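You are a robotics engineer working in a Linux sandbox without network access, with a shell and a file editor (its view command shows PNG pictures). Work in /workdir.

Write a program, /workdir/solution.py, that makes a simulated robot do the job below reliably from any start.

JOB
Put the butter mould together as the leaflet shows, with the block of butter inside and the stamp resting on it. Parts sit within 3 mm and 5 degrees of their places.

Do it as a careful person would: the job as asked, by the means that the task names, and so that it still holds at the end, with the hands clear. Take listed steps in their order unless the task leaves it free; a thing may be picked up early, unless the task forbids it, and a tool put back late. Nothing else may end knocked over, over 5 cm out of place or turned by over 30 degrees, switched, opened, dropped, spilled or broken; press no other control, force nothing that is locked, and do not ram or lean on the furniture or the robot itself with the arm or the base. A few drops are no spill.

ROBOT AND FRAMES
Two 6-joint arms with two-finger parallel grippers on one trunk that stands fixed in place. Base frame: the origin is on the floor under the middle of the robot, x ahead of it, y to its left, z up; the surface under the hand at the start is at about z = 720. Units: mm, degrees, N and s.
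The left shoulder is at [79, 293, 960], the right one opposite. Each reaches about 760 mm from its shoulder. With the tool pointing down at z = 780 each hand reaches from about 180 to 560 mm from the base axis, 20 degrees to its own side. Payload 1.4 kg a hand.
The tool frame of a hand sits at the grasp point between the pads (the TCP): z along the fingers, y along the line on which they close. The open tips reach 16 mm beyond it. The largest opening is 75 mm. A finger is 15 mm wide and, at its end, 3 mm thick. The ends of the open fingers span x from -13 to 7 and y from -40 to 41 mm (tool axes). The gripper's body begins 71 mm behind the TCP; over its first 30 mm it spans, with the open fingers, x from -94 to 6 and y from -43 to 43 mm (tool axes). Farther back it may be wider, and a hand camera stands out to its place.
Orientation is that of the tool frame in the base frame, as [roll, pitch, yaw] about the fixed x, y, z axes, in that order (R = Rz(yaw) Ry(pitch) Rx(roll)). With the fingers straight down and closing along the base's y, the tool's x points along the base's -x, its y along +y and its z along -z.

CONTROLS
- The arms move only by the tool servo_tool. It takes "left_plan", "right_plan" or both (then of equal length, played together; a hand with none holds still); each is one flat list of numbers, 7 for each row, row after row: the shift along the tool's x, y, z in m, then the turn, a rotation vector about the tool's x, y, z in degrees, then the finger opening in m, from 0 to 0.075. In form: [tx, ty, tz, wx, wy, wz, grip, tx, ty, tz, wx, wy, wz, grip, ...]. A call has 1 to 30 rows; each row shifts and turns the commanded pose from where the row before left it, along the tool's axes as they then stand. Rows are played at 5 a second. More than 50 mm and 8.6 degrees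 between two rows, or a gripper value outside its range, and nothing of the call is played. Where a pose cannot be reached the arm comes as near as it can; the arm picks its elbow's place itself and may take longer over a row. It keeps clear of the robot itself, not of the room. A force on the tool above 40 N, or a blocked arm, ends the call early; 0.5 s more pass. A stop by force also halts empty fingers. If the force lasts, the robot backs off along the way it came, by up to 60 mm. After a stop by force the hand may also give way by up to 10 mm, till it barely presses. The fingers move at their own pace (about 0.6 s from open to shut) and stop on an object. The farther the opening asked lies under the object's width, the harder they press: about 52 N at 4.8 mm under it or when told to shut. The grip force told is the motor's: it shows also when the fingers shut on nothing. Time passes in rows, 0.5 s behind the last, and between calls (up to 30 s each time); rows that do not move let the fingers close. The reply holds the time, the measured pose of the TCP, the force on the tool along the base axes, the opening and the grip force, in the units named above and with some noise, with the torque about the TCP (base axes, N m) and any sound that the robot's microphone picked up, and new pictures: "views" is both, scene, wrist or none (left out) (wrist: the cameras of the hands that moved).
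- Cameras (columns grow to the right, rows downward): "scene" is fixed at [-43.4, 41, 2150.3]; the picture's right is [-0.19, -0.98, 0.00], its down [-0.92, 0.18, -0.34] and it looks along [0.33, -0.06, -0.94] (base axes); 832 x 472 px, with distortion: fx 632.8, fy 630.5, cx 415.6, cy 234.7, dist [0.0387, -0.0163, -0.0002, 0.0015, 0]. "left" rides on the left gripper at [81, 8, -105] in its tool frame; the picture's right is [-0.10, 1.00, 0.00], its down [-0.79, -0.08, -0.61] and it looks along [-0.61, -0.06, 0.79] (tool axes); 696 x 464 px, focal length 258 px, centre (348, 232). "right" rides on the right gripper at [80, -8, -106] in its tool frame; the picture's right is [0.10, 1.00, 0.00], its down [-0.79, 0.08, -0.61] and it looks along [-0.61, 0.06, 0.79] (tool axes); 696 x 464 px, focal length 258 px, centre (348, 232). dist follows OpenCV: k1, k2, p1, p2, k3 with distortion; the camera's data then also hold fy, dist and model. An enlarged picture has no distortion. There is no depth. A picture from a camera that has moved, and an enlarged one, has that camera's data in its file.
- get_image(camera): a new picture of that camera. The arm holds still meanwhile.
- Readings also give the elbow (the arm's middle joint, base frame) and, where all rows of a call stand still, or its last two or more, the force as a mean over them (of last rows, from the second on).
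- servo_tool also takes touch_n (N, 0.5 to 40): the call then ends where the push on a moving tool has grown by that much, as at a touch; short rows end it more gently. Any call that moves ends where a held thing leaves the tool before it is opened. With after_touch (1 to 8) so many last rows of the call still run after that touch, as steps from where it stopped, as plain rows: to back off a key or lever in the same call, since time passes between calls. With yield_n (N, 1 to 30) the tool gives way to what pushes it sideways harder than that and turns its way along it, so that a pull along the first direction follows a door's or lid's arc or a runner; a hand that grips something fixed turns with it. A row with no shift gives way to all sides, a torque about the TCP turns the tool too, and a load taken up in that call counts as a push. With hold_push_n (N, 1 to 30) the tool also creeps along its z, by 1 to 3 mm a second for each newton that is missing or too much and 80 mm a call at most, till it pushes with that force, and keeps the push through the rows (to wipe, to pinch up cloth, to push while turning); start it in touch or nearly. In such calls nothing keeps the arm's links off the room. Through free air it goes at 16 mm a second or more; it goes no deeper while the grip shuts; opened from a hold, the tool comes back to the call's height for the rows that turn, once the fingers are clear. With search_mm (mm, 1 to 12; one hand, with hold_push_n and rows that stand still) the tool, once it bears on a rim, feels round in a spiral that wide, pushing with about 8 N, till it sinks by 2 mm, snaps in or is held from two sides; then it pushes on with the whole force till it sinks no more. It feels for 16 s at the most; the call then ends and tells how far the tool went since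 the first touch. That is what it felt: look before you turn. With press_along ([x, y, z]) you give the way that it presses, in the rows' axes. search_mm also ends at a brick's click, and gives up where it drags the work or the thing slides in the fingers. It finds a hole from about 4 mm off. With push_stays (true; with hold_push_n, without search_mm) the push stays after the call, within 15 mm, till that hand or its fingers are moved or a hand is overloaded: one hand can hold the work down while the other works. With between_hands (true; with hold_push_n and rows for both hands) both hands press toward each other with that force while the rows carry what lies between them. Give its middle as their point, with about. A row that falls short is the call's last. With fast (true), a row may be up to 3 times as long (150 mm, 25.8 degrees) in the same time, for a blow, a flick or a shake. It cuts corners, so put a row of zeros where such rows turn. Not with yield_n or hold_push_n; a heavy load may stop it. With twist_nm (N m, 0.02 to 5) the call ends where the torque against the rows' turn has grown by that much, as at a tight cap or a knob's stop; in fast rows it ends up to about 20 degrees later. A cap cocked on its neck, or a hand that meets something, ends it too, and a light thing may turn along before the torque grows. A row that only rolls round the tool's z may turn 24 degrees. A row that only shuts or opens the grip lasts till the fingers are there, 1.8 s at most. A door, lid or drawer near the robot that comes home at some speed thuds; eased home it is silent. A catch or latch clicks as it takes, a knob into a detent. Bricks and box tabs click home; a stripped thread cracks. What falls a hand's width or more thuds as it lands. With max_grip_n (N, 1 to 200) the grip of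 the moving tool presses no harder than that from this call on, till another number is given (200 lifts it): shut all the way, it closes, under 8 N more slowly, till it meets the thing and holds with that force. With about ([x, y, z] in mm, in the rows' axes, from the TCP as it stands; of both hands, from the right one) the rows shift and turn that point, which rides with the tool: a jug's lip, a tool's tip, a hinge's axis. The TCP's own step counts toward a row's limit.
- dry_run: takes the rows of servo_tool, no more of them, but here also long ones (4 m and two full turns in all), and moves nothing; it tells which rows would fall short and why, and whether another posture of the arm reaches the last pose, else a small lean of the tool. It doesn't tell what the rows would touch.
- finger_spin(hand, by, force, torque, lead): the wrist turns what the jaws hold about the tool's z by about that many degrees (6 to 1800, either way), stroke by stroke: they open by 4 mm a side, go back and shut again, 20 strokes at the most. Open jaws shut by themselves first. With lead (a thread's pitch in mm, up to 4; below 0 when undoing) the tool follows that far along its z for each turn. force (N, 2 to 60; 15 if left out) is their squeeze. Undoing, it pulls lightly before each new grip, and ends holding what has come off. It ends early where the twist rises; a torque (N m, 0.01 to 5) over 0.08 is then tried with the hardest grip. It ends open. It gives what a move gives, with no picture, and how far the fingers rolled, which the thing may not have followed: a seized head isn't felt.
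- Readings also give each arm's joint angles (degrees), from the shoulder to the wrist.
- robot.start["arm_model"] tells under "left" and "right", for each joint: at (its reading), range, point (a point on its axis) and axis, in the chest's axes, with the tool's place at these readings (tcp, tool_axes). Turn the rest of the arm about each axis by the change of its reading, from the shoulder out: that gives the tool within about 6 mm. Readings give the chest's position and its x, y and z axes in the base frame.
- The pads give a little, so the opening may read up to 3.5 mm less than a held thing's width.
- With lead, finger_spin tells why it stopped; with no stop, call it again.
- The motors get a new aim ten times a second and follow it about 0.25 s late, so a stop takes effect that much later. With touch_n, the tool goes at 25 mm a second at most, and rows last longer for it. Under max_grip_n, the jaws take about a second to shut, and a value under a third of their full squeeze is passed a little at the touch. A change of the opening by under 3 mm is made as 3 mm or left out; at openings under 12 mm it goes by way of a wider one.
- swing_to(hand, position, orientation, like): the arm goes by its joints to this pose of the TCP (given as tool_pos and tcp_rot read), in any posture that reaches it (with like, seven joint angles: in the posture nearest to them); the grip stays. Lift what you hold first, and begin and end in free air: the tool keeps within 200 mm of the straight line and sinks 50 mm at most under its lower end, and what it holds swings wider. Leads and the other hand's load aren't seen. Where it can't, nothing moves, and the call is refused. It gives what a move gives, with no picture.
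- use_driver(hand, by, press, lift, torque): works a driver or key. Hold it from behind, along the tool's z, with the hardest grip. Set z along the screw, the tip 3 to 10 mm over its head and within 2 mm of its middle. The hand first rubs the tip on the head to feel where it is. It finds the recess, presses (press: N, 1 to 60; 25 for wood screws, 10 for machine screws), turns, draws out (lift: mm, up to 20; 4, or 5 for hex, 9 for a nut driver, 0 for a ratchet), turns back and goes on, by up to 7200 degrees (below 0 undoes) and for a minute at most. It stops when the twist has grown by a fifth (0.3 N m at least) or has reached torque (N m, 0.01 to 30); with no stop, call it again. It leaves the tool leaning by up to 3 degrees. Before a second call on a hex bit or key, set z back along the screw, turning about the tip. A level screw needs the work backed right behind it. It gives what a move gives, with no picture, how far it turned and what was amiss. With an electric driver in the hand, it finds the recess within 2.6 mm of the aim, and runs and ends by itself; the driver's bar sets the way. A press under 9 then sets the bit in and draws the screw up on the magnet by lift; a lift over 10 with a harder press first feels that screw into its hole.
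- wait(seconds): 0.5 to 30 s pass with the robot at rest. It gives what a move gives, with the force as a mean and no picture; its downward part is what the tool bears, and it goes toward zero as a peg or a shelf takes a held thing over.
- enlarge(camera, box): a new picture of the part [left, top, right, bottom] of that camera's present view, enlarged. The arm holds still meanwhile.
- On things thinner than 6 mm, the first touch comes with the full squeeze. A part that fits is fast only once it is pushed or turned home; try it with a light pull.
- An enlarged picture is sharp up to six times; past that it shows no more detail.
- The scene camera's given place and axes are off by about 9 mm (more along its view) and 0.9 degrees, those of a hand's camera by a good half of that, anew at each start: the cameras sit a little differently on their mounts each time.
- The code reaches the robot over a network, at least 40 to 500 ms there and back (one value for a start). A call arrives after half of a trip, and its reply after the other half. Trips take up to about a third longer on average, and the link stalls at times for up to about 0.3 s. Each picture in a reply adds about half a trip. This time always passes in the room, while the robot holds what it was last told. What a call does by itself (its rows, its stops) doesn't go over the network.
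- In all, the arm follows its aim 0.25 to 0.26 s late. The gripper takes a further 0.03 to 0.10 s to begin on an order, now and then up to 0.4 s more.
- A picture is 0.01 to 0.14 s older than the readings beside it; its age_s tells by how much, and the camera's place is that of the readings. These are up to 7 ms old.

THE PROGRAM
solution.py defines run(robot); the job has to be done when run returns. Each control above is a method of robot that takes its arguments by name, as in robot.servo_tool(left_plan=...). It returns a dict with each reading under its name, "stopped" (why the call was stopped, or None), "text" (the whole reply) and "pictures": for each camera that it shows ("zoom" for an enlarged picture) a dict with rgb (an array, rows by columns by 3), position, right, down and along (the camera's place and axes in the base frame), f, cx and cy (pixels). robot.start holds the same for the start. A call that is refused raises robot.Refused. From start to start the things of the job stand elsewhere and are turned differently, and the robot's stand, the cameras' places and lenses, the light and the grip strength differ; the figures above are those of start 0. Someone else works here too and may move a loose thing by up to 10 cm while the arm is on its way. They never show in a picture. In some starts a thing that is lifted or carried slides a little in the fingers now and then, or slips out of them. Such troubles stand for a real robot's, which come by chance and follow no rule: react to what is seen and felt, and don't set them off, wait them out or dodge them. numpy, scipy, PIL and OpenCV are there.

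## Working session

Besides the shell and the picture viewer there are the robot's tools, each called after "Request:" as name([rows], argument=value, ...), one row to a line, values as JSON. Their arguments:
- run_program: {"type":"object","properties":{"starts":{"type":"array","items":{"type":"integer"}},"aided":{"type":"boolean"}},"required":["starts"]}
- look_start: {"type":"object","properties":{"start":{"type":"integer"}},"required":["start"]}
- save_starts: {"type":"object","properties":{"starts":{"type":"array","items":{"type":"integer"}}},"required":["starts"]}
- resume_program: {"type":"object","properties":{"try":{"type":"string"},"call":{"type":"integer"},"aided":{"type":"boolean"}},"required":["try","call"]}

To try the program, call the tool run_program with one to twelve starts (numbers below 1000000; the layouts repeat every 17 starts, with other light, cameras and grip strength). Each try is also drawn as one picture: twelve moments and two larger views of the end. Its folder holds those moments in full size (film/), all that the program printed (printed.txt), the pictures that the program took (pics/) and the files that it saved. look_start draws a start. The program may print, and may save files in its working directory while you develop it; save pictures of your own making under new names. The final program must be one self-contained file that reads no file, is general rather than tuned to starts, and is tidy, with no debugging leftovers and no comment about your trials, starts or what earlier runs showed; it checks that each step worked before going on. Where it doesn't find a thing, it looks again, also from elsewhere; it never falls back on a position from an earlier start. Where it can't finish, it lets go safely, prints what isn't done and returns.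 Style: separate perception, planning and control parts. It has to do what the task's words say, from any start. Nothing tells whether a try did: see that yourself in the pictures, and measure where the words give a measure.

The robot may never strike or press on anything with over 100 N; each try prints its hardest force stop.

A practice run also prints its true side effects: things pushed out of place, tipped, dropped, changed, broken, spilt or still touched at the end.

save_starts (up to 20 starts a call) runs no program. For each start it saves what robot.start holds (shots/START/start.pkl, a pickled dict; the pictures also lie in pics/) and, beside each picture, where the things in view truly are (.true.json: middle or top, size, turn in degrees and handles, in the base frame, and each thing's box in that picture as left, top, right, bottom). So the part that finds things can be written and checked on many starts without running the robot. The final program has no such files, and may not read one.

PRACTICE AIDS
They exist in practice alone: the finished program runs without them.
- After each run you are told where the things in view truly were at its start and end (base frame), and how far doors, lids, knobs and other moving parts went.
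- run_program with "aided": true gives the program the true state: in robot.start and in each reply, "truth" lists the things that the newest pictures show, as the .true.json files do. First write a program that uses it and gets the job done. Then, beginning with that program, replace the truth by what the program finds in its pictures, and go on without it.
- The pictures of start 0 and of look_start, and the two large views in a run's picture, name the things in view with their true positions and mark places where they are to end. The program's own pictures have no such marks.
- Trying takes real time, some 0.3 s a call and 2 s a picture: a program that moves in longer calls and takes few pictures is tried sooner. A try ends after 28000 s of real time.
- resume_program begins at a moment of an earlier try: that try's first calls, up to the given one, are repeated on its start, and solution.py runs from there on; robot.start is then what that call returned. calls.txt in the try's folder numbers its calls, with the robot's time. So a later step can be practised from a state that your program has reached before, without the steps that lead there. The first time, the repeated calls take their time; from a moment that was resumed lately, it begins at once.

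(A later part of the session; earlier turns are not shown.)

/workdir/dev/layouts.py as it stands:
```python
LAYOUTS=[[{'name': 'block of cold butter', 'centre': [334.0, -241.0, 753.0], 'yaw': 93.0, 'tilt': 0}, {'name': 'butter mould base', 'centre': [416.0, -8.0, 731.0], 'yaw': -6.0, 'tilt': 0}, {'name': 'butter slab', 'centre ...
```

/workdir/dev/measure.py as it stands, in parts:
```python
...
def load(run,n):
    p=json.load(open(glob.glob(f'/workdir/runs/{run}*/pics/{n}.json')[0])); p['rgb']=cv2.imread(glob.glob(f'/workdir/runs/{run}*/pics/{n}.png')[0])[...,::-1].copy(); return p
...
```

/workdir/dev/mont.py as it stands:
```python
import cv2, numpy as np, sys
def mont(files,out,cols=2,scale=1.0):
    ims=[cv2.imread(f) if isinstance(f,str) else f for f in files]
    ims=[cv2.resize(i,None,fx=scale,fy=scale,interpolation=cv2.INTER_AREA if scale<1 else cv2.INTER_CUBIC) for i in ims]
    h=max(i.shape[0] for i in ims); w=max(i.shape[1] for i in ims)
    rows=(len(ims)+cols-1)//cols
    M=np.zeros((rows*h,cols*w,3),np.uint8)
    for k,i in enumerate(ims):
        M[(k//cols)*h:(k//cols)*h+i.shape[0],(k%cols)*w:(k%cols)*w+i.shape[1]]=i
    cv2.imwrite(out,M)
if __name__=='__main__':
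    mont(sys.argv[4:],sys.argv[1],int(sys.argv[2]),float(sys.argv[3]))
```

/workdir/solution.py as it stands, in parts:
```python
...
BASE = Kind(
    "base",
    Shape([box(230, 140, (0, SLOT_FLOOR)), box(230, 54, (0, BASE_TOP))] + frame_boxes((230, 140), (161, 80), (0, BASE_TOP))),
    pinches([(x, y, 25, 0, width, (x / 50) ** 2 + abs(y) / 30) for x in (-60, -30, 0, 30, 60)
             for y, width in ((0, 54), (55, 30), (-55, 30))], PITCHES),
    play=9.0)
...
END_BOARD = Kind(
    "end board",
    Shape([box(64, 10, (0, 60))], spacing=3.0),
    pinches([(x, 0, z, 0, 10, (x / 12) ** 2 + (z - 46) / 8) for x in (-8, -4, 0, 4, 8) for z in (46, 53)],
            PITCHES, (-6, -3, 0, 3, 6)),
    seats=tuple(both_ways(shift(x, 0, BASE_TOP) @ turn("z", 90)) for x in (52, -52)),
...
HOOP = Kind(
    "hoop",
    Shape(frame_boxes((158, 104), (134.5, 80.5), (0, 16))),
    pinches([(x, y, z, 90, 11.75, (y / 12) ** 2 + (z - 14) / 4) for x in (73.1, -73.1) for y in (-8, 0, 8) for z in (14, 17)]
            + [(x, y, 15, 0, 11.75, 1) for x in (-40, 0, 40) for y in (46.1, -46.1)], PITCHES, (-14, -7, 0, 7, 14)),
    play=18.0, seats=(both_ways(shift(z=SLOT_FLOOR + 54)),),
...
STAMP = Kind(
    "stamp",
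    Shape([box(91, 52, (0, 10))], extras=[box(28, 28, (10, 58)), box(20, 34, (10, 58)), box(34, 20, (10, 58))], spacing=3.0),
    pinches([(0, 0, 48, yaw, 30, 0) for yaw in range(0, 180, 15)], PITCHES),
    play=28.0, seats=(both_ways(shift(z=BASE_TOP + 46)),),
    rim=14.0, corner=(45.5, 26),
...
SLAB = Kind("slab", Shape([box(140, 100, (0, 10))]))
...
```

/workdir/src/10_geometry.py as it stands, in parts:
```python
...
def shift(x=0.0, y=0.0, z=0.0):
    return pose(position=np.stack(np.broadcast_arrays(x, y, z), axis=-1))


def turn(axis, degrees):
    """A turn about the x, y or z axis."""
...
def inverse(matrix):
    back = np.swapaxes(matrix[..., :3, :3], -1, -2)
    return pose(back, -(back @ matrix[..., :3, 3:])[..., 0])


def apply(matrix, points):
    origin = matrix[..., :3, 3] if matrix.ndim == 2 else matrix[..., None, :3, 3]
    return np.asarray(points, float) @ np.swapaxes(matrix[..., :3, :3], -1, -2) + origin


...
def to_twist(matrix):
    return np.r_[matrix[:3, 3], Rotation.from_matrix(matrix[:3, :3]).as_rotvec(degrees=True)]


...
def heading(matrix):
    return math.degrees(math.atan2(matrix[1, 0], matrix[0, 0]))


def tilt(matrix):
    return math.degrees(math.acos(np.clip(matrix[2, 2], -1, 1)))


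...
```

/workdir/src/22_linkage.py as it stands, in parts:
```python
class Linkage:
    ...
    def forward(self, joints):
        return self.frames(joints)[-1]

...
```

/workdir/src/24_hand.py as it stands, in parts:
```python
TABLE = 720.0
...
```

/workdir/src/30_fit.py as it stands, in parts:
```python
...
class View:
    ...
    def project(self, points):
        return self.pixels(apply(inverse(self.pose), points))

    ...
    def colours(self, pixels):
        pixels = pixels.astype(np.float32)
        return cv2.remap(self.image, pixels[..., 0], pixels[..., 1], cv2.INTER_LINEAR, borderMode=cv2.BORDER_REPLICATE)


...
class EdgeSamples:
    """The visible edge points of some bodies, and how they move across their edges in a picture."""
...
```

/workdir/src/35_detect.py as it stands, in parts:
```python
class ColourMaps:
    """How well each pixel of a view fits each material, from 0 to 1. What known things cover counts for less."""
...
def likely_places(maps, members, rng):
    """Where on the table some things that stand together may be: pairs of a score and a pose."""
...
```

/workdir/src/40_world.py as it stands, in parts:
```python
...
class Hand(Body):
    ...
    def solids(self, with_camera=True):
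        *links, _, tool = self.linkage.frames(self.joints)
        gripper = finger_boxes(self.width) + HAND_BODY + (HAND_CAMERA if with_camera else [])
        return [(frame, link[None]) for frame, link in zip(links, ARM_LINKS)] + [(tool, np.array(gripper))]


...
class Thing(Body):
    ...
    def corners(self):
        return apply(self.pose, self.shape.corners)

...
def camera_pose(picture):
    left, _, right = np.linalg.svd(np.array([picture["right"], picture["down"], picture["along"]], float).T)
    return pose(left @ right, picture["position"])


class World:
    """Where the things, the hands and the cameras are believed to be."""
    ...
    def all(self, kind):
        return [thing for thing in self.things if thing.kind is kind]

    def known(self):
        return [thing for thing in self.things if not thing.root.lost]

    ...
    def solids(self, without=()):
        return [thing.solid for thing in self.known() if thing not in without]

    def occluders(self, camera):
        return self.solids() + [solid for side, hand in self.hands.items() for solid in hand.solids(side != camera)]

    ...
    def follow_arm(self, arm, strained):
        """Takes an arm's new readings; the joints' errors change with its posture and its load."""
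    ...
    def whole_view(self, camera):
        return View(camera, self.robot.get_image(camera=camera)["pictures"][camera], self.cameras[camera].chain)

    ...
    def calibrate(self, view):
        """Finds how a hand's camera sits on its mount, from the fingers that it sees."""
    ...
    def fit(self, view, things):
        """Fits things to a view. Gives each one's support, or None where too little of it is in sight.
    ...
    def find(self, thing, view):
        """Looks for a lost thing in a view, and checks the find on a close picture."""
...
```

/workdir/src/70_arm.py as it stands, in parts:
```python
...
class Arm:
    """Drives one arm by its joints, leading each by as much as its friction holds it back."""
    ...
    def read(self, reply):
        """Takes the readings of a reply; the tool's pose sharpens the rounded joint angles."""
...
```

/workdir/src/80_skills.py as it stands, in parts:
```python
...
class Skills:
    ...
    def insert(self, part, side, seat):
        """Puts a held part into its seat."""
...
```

```bash
cd /workdir && mkdir -p old && mv src/60_plan.py src/80_skills.py old/ && cat > dev/offline.py <<'EOF'
"""A fake robot that replays the survey pictures."""
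import sys,pickle,glob,time; sys.path.insert(0,'/workdir'); sys.path.insert(0,'/workdir/dev')
import numpy as np, cv2
src='\n\n'.join(open(f).read() for f in sorted(glob.glob('/workdir/src/*.py')))
open('/workdir/dev/_lib.py','w').write(src)
from _lib import *
from layouts import LAYOUTS
np.set_printoptions(precision=1,suppress=True,linewidth=200)
class Fake:
    def __init__(s,n):
        s.d=pickle.load(open(glob.glob(f'/workdir/runs/01[23]_start{n}/survey.pkl')[0],'rb')); s.start=s.d['start']; s.zooms=0
    def get_image(s,camera): return s.d[camera]
    def enlarge(s,camera,box):
        s.zooms+=1
        p=dict(s.d[camera]['pictures'][camera]); rgb=np.ascontiguousarray(p['rgb']); l,t,r,b=box; H,W=rgb.shape[:2]
        if np.any(p.get('dist',0)):
            K=np.array([[p['f'],0,p['cx']-.5],[0,p.get('fy',p['f']),p['cy']-.5],[0,0,1]]); rgb=cv2.undistort(rgb,K,np.array(p['dist'],float))
        k=min(W/(r-l),H/(b-t),1.5); im=cv2.resize(rgb[t:b,l:r],None,fx=k,fy=k,interpolation=cv2.INTER_CUBIC)
        p.update(rgb=im,fy=p.get('fy',p['f'])*k,f=p['f']*k,cx=(p['cx']-l)*k,cy=(p['cy']-t)*k,dist=0)
        return {'pictures':{'zoom':p}}
NAMES={'base':'butter mould base','side board':'grooved side board','end board':'dark end board','hoop':'mould hoop','butter':'block of cold butter','stamp':'butter stamp','slab':'butter slab','long rack':'long board rack','short rack':'short board rack'}
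def error(thing,truth):
    c=apply(thing.pose,thing.shape.corners.mean(0)); T=[t for t in truth if t['name']==NAMES.get(thing.name)]
    if not T: return None
    t=min(T,key=lambda t:np.linalg.norm(c[:2]-t['centre'][:2])); dy=90 if thing.kind is END_BOARD else 0
    return np.linalg.norm(c[:2]-t['centre'][:2]),(heading(thing.pose)-t['yaw']-dy+90)%180-90
def overlay(world,view,things,scale=1):
    im=np.clip(view.image,0,255).astype(np.uint8)[...,::-1].copy()
    if things:
        S=EdgeSamples(world.belief,view,things,world.occluders(view.camera))
        for u in S.pixel: cv2.circle(im,tuple(np.int32(u*16)),8,(255,255,0),-1,cv2.LINE_AA,4)
    return im
def parked(n):
    R=Fake(n); arms={s:Arm(R,s) for s in ('left','right')}; w=World(R,arms)
    cal=[w.calibrate(w.cameras[s]) for s in arms]
    for s,a in arms.items():
        mount=inverse(a.linkage.forward(a.joints))@camera_pose(R.start['pictures'][s])
        a.joints=a.linkage.inverse(camera_pose(R.d[s]['pictures'][s])@inverse(mount)); w.follow_arm(a,False)
    return R,arms,w,cal
EOF
cat > dev/t_detect.py <<'EOF'
from offline import *
from mont import mont
for n in map(int,sys.argv[1:]):
    t0=time.time(); R,arms,w,cal=parked(n)
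    views=[w.whole_view(c) for c in ('scene','left','right')]; o=[]
    for th in w.things:
        if th.parent is None:
            t=time.time(); v=next((v for v in views if w.find(th,v)),None)
            e=error(th,LAYOUTS[n%17]) if v else None
            o.append('%s:%s%s(%.0fs)'%(th.name[:5],v.camera[0] if v else 'NONE','' if e is None else ' %.0f/%.0f'%e,time.time()-t))
    print(n,cal,' '.join(o),R.zooms,'%.0fs'%(time.time()-t0),flush=True)
    mont([overlay(w,v,w.known()) for v in views],f'/tmp/det{n}.png',2)
EOF
cd dev && timeout 500 python3 t_detect.py 17
```

```text
17 [np.True_, np.True_] leafl:NONE(3s) base:s 9/-0(1s) long :s 7/-0(1s) short:s 6/0(1s) hoop:s 8/0(1s) butte:s 5/-4(2s) stamp:s 6/0(1s) slab:l 396/7(2s) 8 12s
```

View /tmp/det17.png

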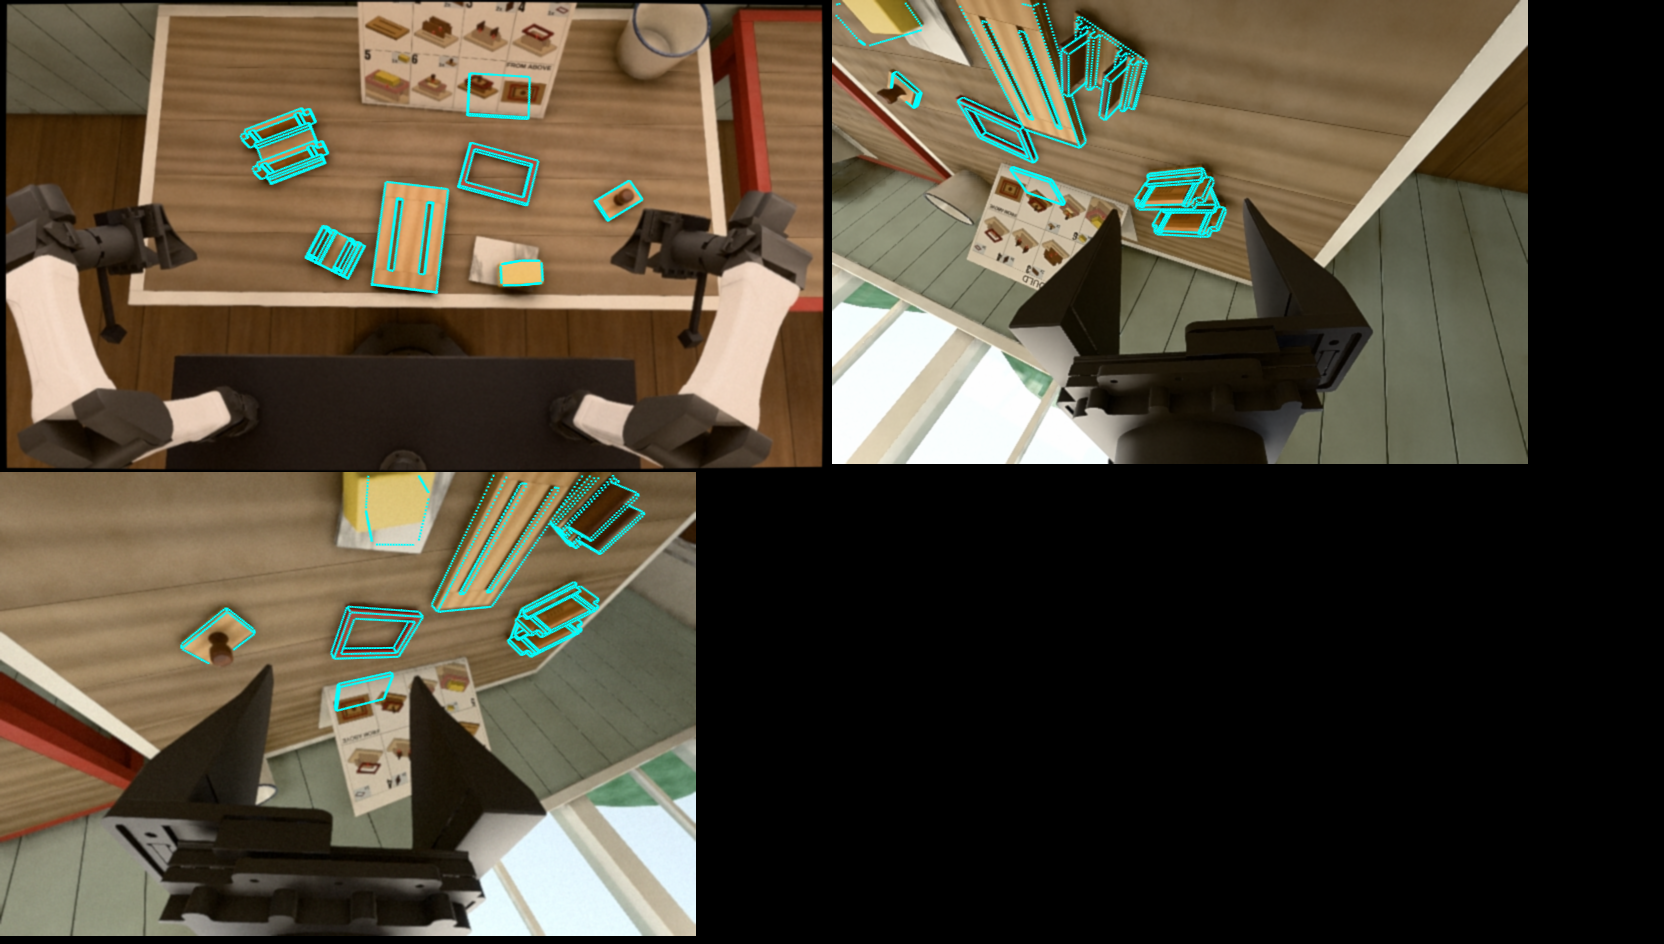

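```bash
cd /workdir && python3 - <<'EOF'
import json,glob
for s in range(17):
    for f in sorted(glob.glob(f'shots/{s}/pics/*.true.json')):
        d=json.load(open(f))
        L=d if isinstance(d,list) else d.get('things',d)
        for t in L:
            if 'leaf' in t['name'] or 'pail' in t['name'] or 'stand' in t['name']: print(s,f.split('/')[-1],t)
EOF
cd dev && (timeout 550 python3 t_detect.py 18 19 20 21 22 23 24 25 > /tmp/a.txt & timeout 550 python3 t_detect.py 26 27 28 29 30 31 32 33 > /tmp/b.txt; wait; cat /tmp/a.txt /tmp/b.txt | sed 's/np.True_/T/g')
```

```text
9 000_left.true.json {'name': 'butter mould leaflet', 'centre': [786.0, -114.0, 853.0], 'size': [420.0, 193.0, 265.0], 'yaw': -82.0, 'tilt': 0, 'foot_top_z': [720.0, 985.0], 'box': [184, 286, 373, 450]}
9 000_right.true.json {'name': 'butter mould leaflet', 'centre': [786.0, -114.0, 853.0], 'size': [420.0, 193.0, 265.0], 'yaw': -82.0, 'tilt': 0, 'foot_top_z': [720.0, 985.0], 'box': [253, 285, 515, 464]}
9 000_scene.true.json {'name': 'butter mould leaflet', 'centre': [786.0, -114.0, 853.0], 'size': [420.0, 193.0, 265.0], 'yaw': -82.0, 'tilt': 0, 'foot_top_z': [720.0, 985.0], 'box': [505, 50, 700, 274]}
12 000_left.true.json {'name': 'butter mould leaflet', 'centre': [738.0, -27.0, 853.0], 'size': [420.0, 193.0, 265.0], 'yaw': -94.0, 'tilt': 0, 'foot_top_z': [720.0, 985.0], 'box': [120, 276, 384, 464]}
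12 000_right.true.json {'name': 'butter mould leaflet', 'centre': [738.0, -27.0, 853.0], 'size': [420.0, 193.0, 265.0], 'yaw': -94.0, 'tilt': 0, 'foot_top_z': [720.0, 985.0], 'box': [403, 315, 636, 464]}
12 000_scene.true.json {'name': 'butter mould leaflet', 'centre': [738.0, -27.0, 853.0], 'size': [420.0, 193.0, 265.0], 'yaw': -94.0, 'tilt': 0, 'foot_top_z': [720.0, 985.0], 'box': [474, -4, 665, 211]}
18 [T, T] leafl:s(2s) base:s 12/0(3s) long :s 10/-0(2s) short:s 9/-0(2s) hoop:s 9/-0(1s) butte:s 8/-0(3s) stamp:l 28/-0(5s) slab:r 339/-68(6s) 11 25s
19 [T, T] leafl:NONE(7s) base:s 4/0(1s) long :s(2s) short:s 11/-0(4s) hoop:s 12/0(1s) butte:s 18/1(3s) stamp:l 368/20(5s) slab:s 493/78(2s) 9 26s
20 [T, T] leafl:s(2s) base:s 30/-1(1s) long :s 22/-0(3s) short:s 25/-1(2s) hoop:s 30/-0(1s) butte:s 41/-1(3s) stamp:s 39/1(2s) slab:s 36/-1(1s) 8 15s
21 [T, T] leafl:s(3s) base:s 8/-0(2s) long :s 8/0(3s) short:s 8/-0(2s) hoop:s 9/1(1s) butte:s 11/-0(3s) stamp:l 38/3(5s) slab:s 14/0(2s) 10 21s
22 [T, T] leafl:s(1s) base:s 14/-1(1s) long :s 10/-0(2s) short:s 13/-0(2s) hoop:s 15/-0(1s) butte:s 12/-0(2s) stamp:s 16/-2(2s) slab:s 16/-1(1s) 8 13s
23 [T, T] leafl:s(2s) base:s 21/-0(2s) long :s 18/0(2s) short:s 20/-1(3s) hoop:s 24/0(2s) butte:s 22/0(2s) stamp:s 22/0(2s) slab:s 23/-0(2s) 8 18s
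24 [T, T] leafl:s(1s) base:s 28/-0(2s) long :s 16/-0(2s) short:s 14/0(3s) hoop:s 15/-1(1s) butte:s 15/1(3s) stamp:s 16/-0(2s) slab:s 15/-0(1s) 8 16s
25 [T, T] leafl:s(1s) base:s 39/1(1s) long :s(2s) short:s 38/2(2s) hoop:s 25/1(2s) butte:s 37/14(3s) stamp:s 1006/-4(2s) slab:l 382/1(3s) 8 16s
26 [T, T] leafl:r(7s) base:s 10/0(1s) long :s 11/0(2s) short:s 8/-0(2s) hoop:s 8/0(2s) butte:s 10/-3(4s) stamp:l 406/12(5s) slab:s 10/0(3s) 9 26s
27 [T, T] leafl:s(1s) base:s 43/0(1s) long :s 43/1(5s) short:s 39/2(2s) hoop:l 87/-4(7s) butte:s 29/1(3s) stamp:s 25/1(2s) slab:s 53/2(1s) 8 22s
28 [T, T] leafl:s(2s) base:l 3/0(3s) long :s(2s) short:l 4/-0(5s) hoop:s 39/1(2s) butte:l 7/2(4s) stamp:s 328/1(3s) slab:l 8/0(2s) 8 23s
29 [T, T] leafl:NONE(5s) base:s 11/-0(1s) long :s 15/-1(2s) short:l 4/0(6s) hoop:s 18/-0(1s) butte:s 19/-0(3s) stamp:s 20/-1(2s) slab:s 20/0(1s) 9 22s
30 [T, T] leafl:s(2s) base:s 23/1(1s) long :s(2s) short:s 13/1(2s) hoop:s 14/1(3s) butte:s 25/1(3s) stamp:l 34/-0(6s) slab:s 6/1(2s) 13 22s
31 [T, T] leafl:NONE(6s) base:s 18/0(2s) long :s 19/0(2s) short:l 7/0(6s) hoop:s 6/1(2s) butte:s 9/1(3s) stamp:s 7/3(3s) slab:s 11/0(1s) 10 26s
32 [T, T] leafl:s(1s) base:s 12/-0(2s) long :s 9/0(3s) short:s 9/0(2s) hoop:s 8/0(2s) butte:s 10/-1(2s) stamp:l 48/5(3s) slab:l 662/-86(2s) 8 17s
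33 [T, T] leafl:s(1s) base:s 22/-0(1s) long :s 14/-0(2s) short:s 15/-0(1s) hoop:s 18/-1(1s) butte:s 15/1(2s) stamp:s 18/-0(1s) slab:NONE(2s) 7 11s
```

```bash
cd /workdir && python3 - <<'EOF'
import cv2,sys
sys.path.insert(0,'dev')
from mont import mont
ims=[cv2.imread(f'/tmp/det{n}.png')[:472,:832] for n in (19,25,26,27,28,29)]
mont(ims,'/tmp/m.png',2)
EOF
```

```text
(no output)
```

View /tmp/m.png

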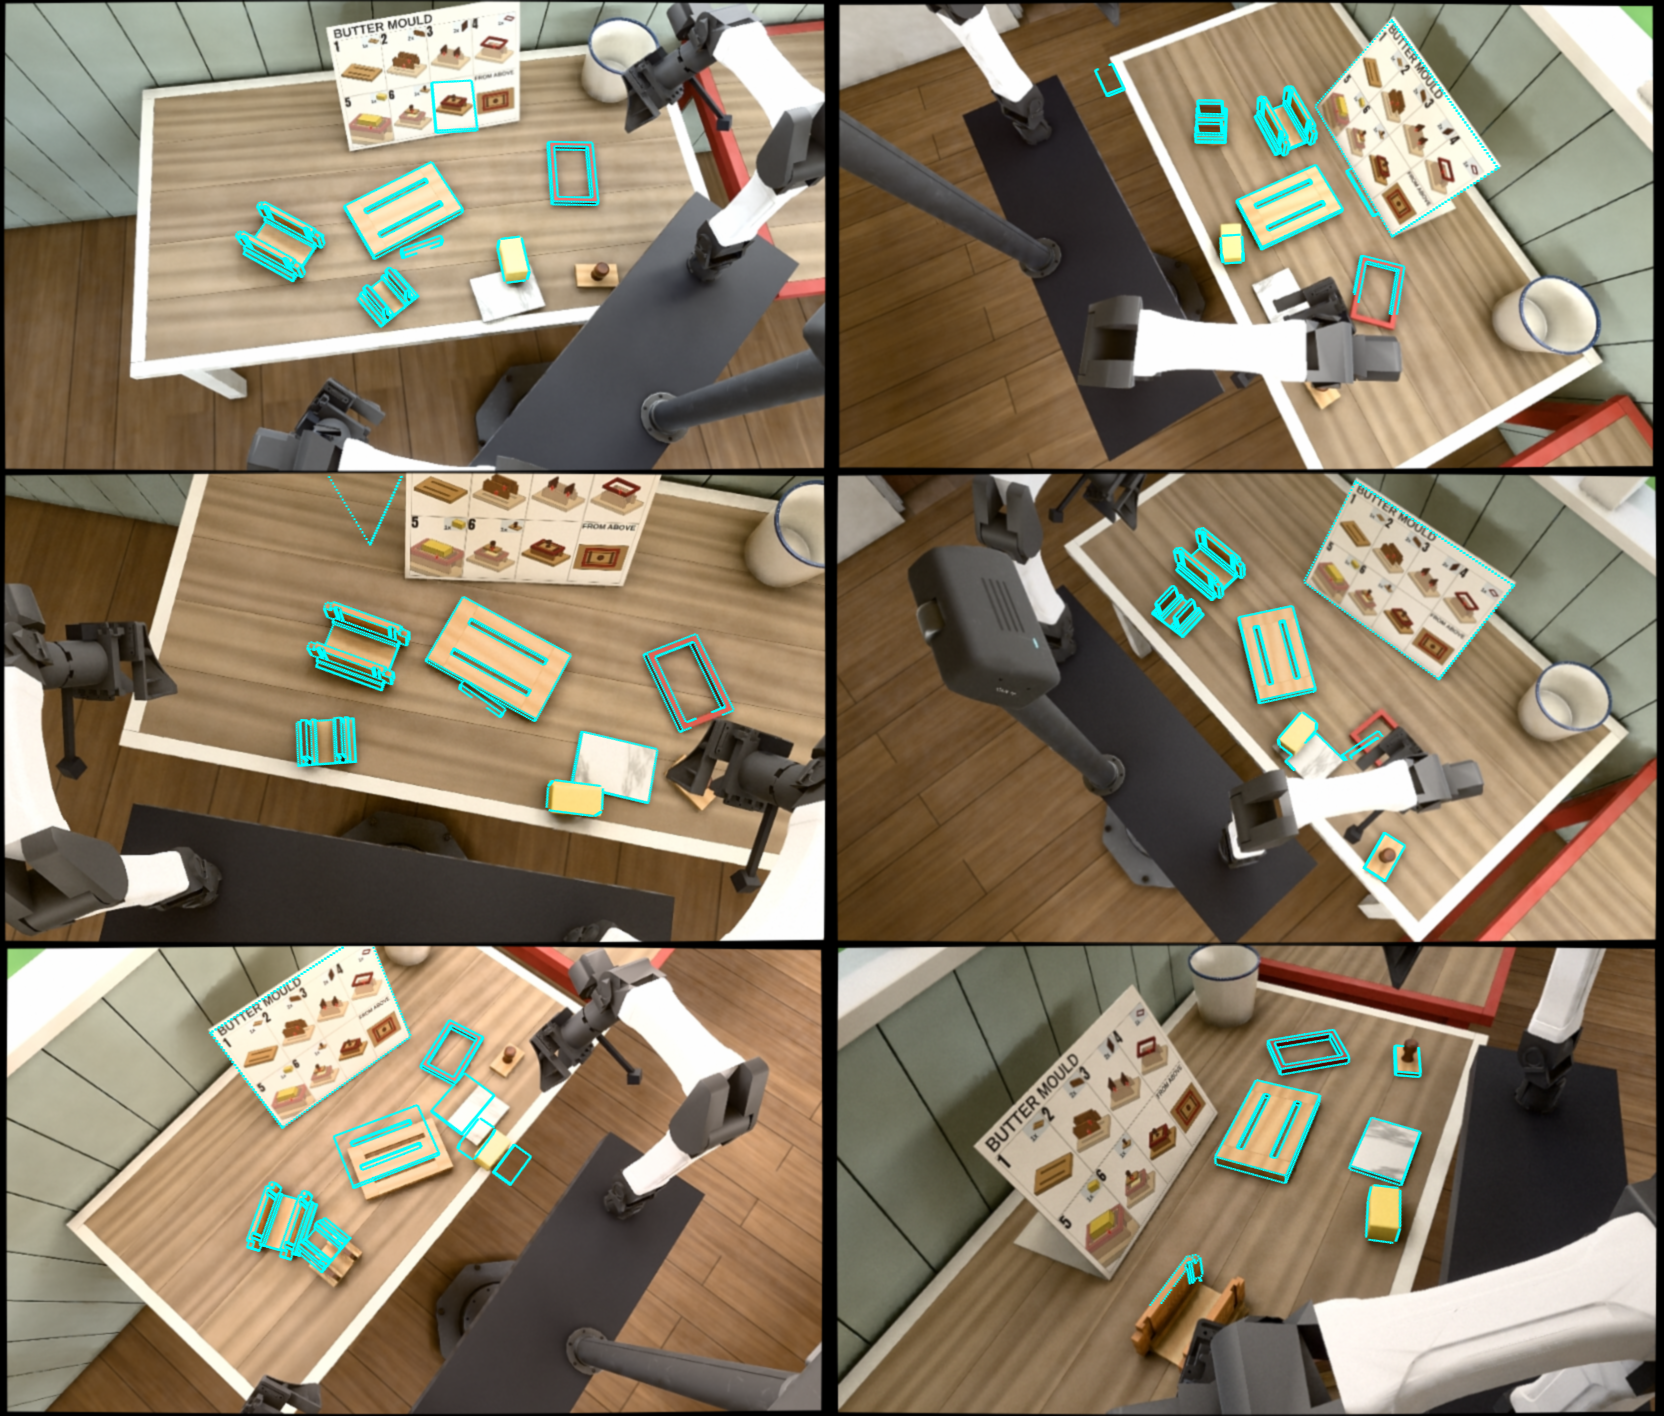

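```bash
cd /workdir/dev && cat > t_cand.py <<'EOF'
from offline import *
from mont import mont
kind={'stamp':STAMP,'leaflet':LEAFLET,'slab':SLAB}[sys.argv[1]]
for n in map(int,sys.argv[2:]):
    R,arms,w,cal=parked(n)
    views=[w.whole_view(c) for c in ('scene','left','right')]
    th=w.all(kind)[0]; ims=[]
    for v in views:
        maps=ColourMaps(v,w.solids(),w.occluders(v.camera))
        m=maps.maps; ims+=[v.image[...,::-1].astype(np.uint8),np.uint8(255*np.dstack([m[MATERIALS.index(kind.material)],m[0],m[4]]))]
        for rest in kind.rests:
            L=sorted(likely_places(maps,[(kind,rest)],w.rng),key=lambda p:-p[0])[:5]
            print(n,v.camera,' | '.join('%.2f (%.0f,%.0f,%.0f)'%(s,p[0,3],p[1,3],heading(p)) for s,p in L))
    print([t for t in LAYOUTS[n%17] if t['name']==NAMES.get(kind.name)])
    mont(ims,f'/tmp/c{n}.png',2,0.8)
EOF
python3 t_cand.py stamp 19 28; python3 t_cand.py leaflet 29 26 19
```

```text
19 scene 0.77 (196,-199,52) | 0.74 (194,-201,-140) | 0.74 (195,-201,-121) | 0.73 (197,-201,-99) | 0.72 (193,-198,77)
19 scene 0.71 (528,-23,78) | 0.71 (526,-28,78) | 0.71 (556,61,80) | 0.70 (520,-42,72) | 0.70 (838,193,13)
19 left 0.73 (735,240,-139) | 0.72 (734,249,-162) | 0.70 (744,153,-32) | 0.70 (738,246,16) | 0.70 (737,246,12)
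19 left 0.73 (513,-10,78) | 0.73 (696,235,73) | 0.72 (549,70,69) | 0.72 (521,2,68) | 0.72 (559,63,43)
19 right 0.78 (466,89,-99) | 0.78 (462,88,-93) | 0.77 (467,87,74) | 0.76 (469,78,-38) | 0.75 (470,91,95)
19 right 0.77 (490,-104,75) | 0.77 (489,-106,76) | 0.76 (494,-97,61) | 0.75 (487,-110,74) | 0.75 (526,-172,154)
[{'name': 'butter stamp', 'centre': [207.0, -198.0, 749.0], 'yaw': -137.0, 'tilt': 0}]
28 scene 0.75 (599,216,113) | 0.71 (476,-496,-98) | 0.71 (597,224,112) | 0.69 (678,249,119) | 0.69 (676,249,112)
28 scene 0.75 (505,-47,58) | 0.71 (626,148,113) | 0.71 (600,214,112) | 0.70 (598,224,59) | 0.70 (599,224,57)
28 left 0.78 (479,-531,-85) | 0.78 (480,-533,-85) | 0.76 (477,-535,-105) | 0.71 (479,-535,96) | 0.71 (480,-533,103)
28 left 0.77 (564,6,-26) | 0.77 (559,7,-22) | 0.72 (585,216,53) | 0.71 (590,232,45) | 0.70 (573,164,107)
28 right 0.90 (482,-520,83) | 0.89 (482,-520,83) | 0.89 (485,-520,93) | 0.87 (484,-521,-93) | 0.87 (482,-520,-101)
28 right 0.75 (605,122,121) | 0.75 (607,123,123) | 0.75 (435,-517,88) | 0.73 (456,-223,155) | 0.72 (454,-215,162)
[{'name': 'butter stamp', 'centre': [475.0, -516.0, 749.0], 'yaw': -91.0, 'tilt': 0}]
29 scene 0.78 (585,57,-90) | 0.78 (592,13,-86) | 0.77 (587,100,-90) | 0.74 (591,-1,-94) | 0.72 (628,-7,-88)
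29 left 0.79 (802,-430,-48) | 0.78 (759,-383,-48) | 0.76 (840,-471,-48) | 0.72 (911,-550,-48) | 0.71 (941,-581,-48)
29 right 0.80 (773,252,-138) | 0.72 (632,126,-138) | 0.71 (737,110,-143) | 0.70 (761,132,-142) | 0.68 (656,-42,-95)
[]
26 scene 0.69 (660,-329,-89) | 0.68 (650,-96,-81) | 0.67 (670,-379,-89) | 0.66 (649,-360,-78) | 0.66 (674,-65,99)
26 left 0.76 (632,-322,-85) | 0.75 (619,-290,-87) | 0.75 (639,-298,-83) | 0.74 (640,-370,-84) | 0.72 (632,-516,-65)
26 right 0.83 (786,209,-139) | 0.82 (821,237,-139) | 0.78 (728,159,-140) | 0.76 (853,265,-139) | 0.76 (708,141,-141)
[]
19 scene 0.77 (678,-223,-118) | 0.77 (672,-227,-124) | 0.75 (593,344,51) | 0.73 (651,-211,-112) | 0.72 (711,-158,-137)
19 left 0.74 (715,-174,-167) | 0.74 (708,-186,-162) | 0.72 (647,-201,-125) | 0.72 (738,-146,-162) | 0.72 (740,-151,-161)
19 right 0.71 (381,125,-118) | 0.69 (712,-203,-159) | 0.69 (736,-182,-169) | 0.69 (885,-138,-167) | 0.68 (686,-242,-154)
[]
```

View /tmp/c19.png

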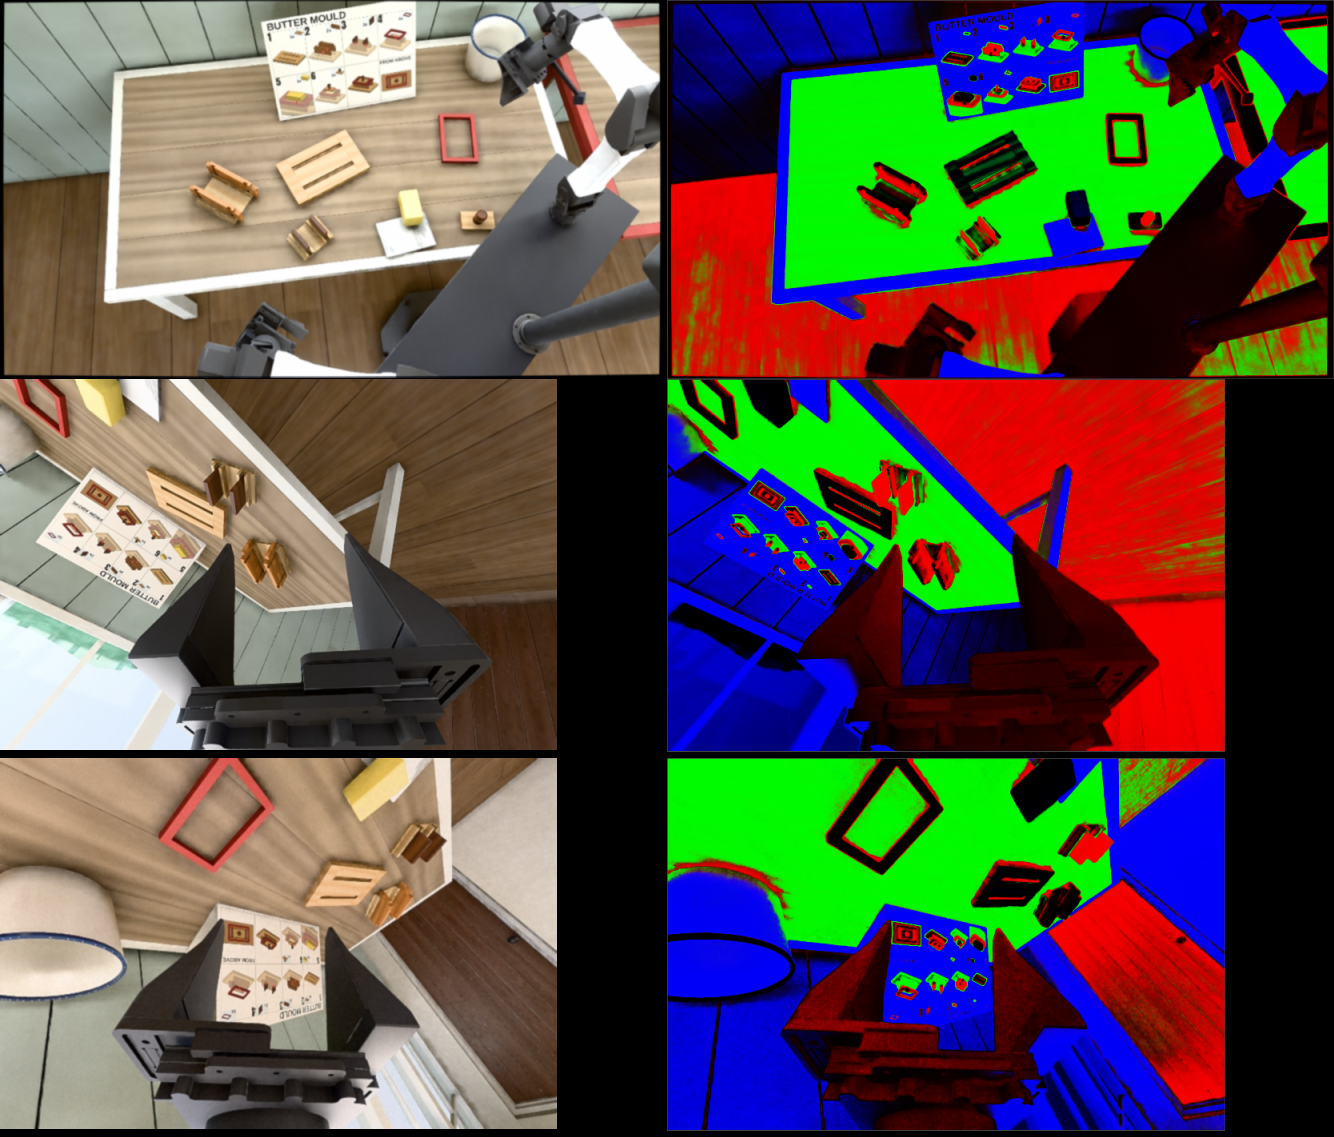

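```bash
cd /workdir/dev && cat > t_leaf.py <<'EOF'
from offline import *
from mont import mont
ims=[]
for n in (27,28,25,22):
    R,arms,w,cal=parked(n); v=w.whole_view('scene'); th=w.all(LEAFLET)[0]
    print(w.find(th,v),to_twist(th.pose),tilt(th.pose))
    X,Z=np.meshgrid(np.arange(-220,220,.6),np.arange(292,-10,-.6))
    P=apply(th.pose,np.stack([X,0*X,Z],-1).reshape(-1,3)); im=v.colours(v.project(P).reshape(*X.shape,2))[...,::-1].astype(np.uint8).copy()
    for x in range(-200,201,50): cv2.putText(im,str(x),(int((x+220)/.6)-10,12),0,.4,(255,0,0),1); cv2.line(im,(int((x+220)/.6),14),(int((x+220)/.6),600),(255,0,0),1)
    for z in range(0,281,50): cv2.putText(im,str(z),(0,int((292-z)/.6)),0,.4,(255,0,0),1); cv2.line(im,(0,int((292-z)/.6)),(800,int((292-z)/.6)),(255,0,0),1)
    ims.append(im)
mont(ims,'/tmp/m.png',2)
EOF
python3 t_leaf.py
```

```text
True [ 665.8 -119.   722.3  -29.3   24.3  -79.6] 34.944122312059406
True [ 747.7 -181.5  722.   -24.1   32.3  -99.1] 35.29311532823883
True [699.5 -97.5 721.1 -26.9  28.1 -92.7] 34.63371076838042
True [645.   55.2 720.2 -23.8  19.5 -79.8] 28.280779671115223
```

View /tmp/m.png

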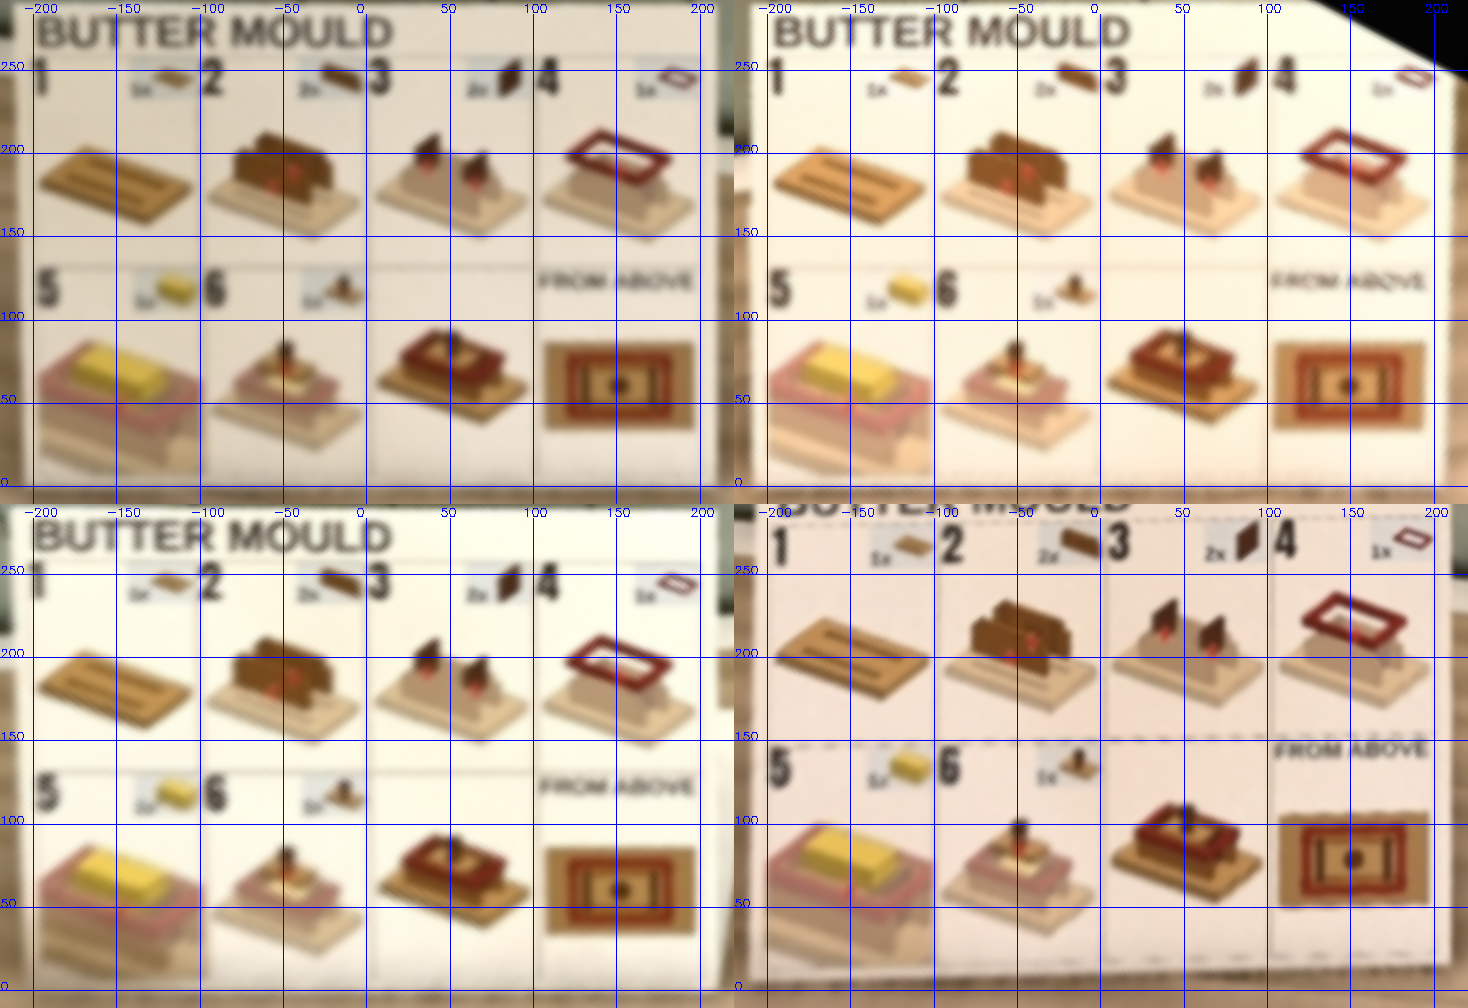

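```bash
cd /workdir/dev && cat > t_leaf2.py <<'EOF'
from offline import *
from mont import mont
from scipy.optimize import least_squares
R,arms,w,cal=parked(29); views=[w.whole_view(c) for c in ('scene','left','right')]; v=views[0]
for k in (BASE,HOOP,STAMP):
    th=w.all(k)[0]; w.find(th,v)
for u in views+views: print(u.camera,list(w.fit(u,w.known()).values()))
px=np.array([(143,199),(299,43),(386,169),(278,334)],float)
def P(p): return shift(p[0],p[1],TABLE)@turn('z',p[2])@turn('x',-p[3])
def f(p): return (v.project(apply(P(p),[(-p[4]/2,0,p[5]),(p[4]/2,0,p[5]),(p[4]/2,0,0),(-p[4]/2,0,0)]))-px).ravel()
r=least_squares(f,[640,-20,-94,28,420,297]); print(r.x,r.fun)
r2=least_squares(lambda q:(v.project(apply(shift(r.x[0],r.x[1],TABLE)@turn('z',r.x[2]),[(q[0],q[1],0)]))-(182,296)).ravel(),[0,0]); print(r2.x)
X,Z=np.meshgrid(np.arange(-220,220,.6),np.arange(332,-10,-.6))
Q=apply(P(r.x),np.stack([X,0*X,Z],-1).reshape(-1,3)); im=v.colours(v.project(Q).reshape(*X.shape,2))[...,::-1].astype(np.uint8).copy()
for x in range(-200,201,50): cv2.putText(im,str(x),(int((x+220)/.6)-10,12),0,.4,(255,0,0),1); cv2.line(im,(int((x+220)/.6),14),(int((x+220)/.6),600),(255,0,0),1)
for z in range(0,331,50): cv2.putText(im,str(z),(0,int((332-z)/.6)),0,.4,(255,0,0),1); cv2.line(im,(0,int((332-z)/.6)),(800,int((332-z)/.6)),(255,0,0),1)
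cv2.imwrite('/tmp/m.png',im)
EOF
python3 t_leaf2.py
```

```text
scene [np.float64(0.8092144122858831), np.float64(0.9922394678492239), np.float64(0.8561151079136691)]
left [np.float64(0.9458948164964056), np.float64(0.8368317940106353), None]
right [np.float64(0.9262948207171314), np.float64(0.9958734525447043), np.float64(0.7572383073496659)]
scene [np.float64(0.8131521953140383), np.float64(0.9922394678492239), np.float64(0.8561151079136691)]
left [np.float64(0.9446438692612886), np.float64(0.8396305625524769), None]
right [np.float64(0.9241848369673935), np.float64(0.9958734525447043), np.float64(0.801781737193764)]
[636.9 -24.8 -94.8  31.3 415.2 301.5] [-0.2  0.8  0.1 -0.7  0.1  0.7  0.1 -0.9]
[-210.3  192.6]
```

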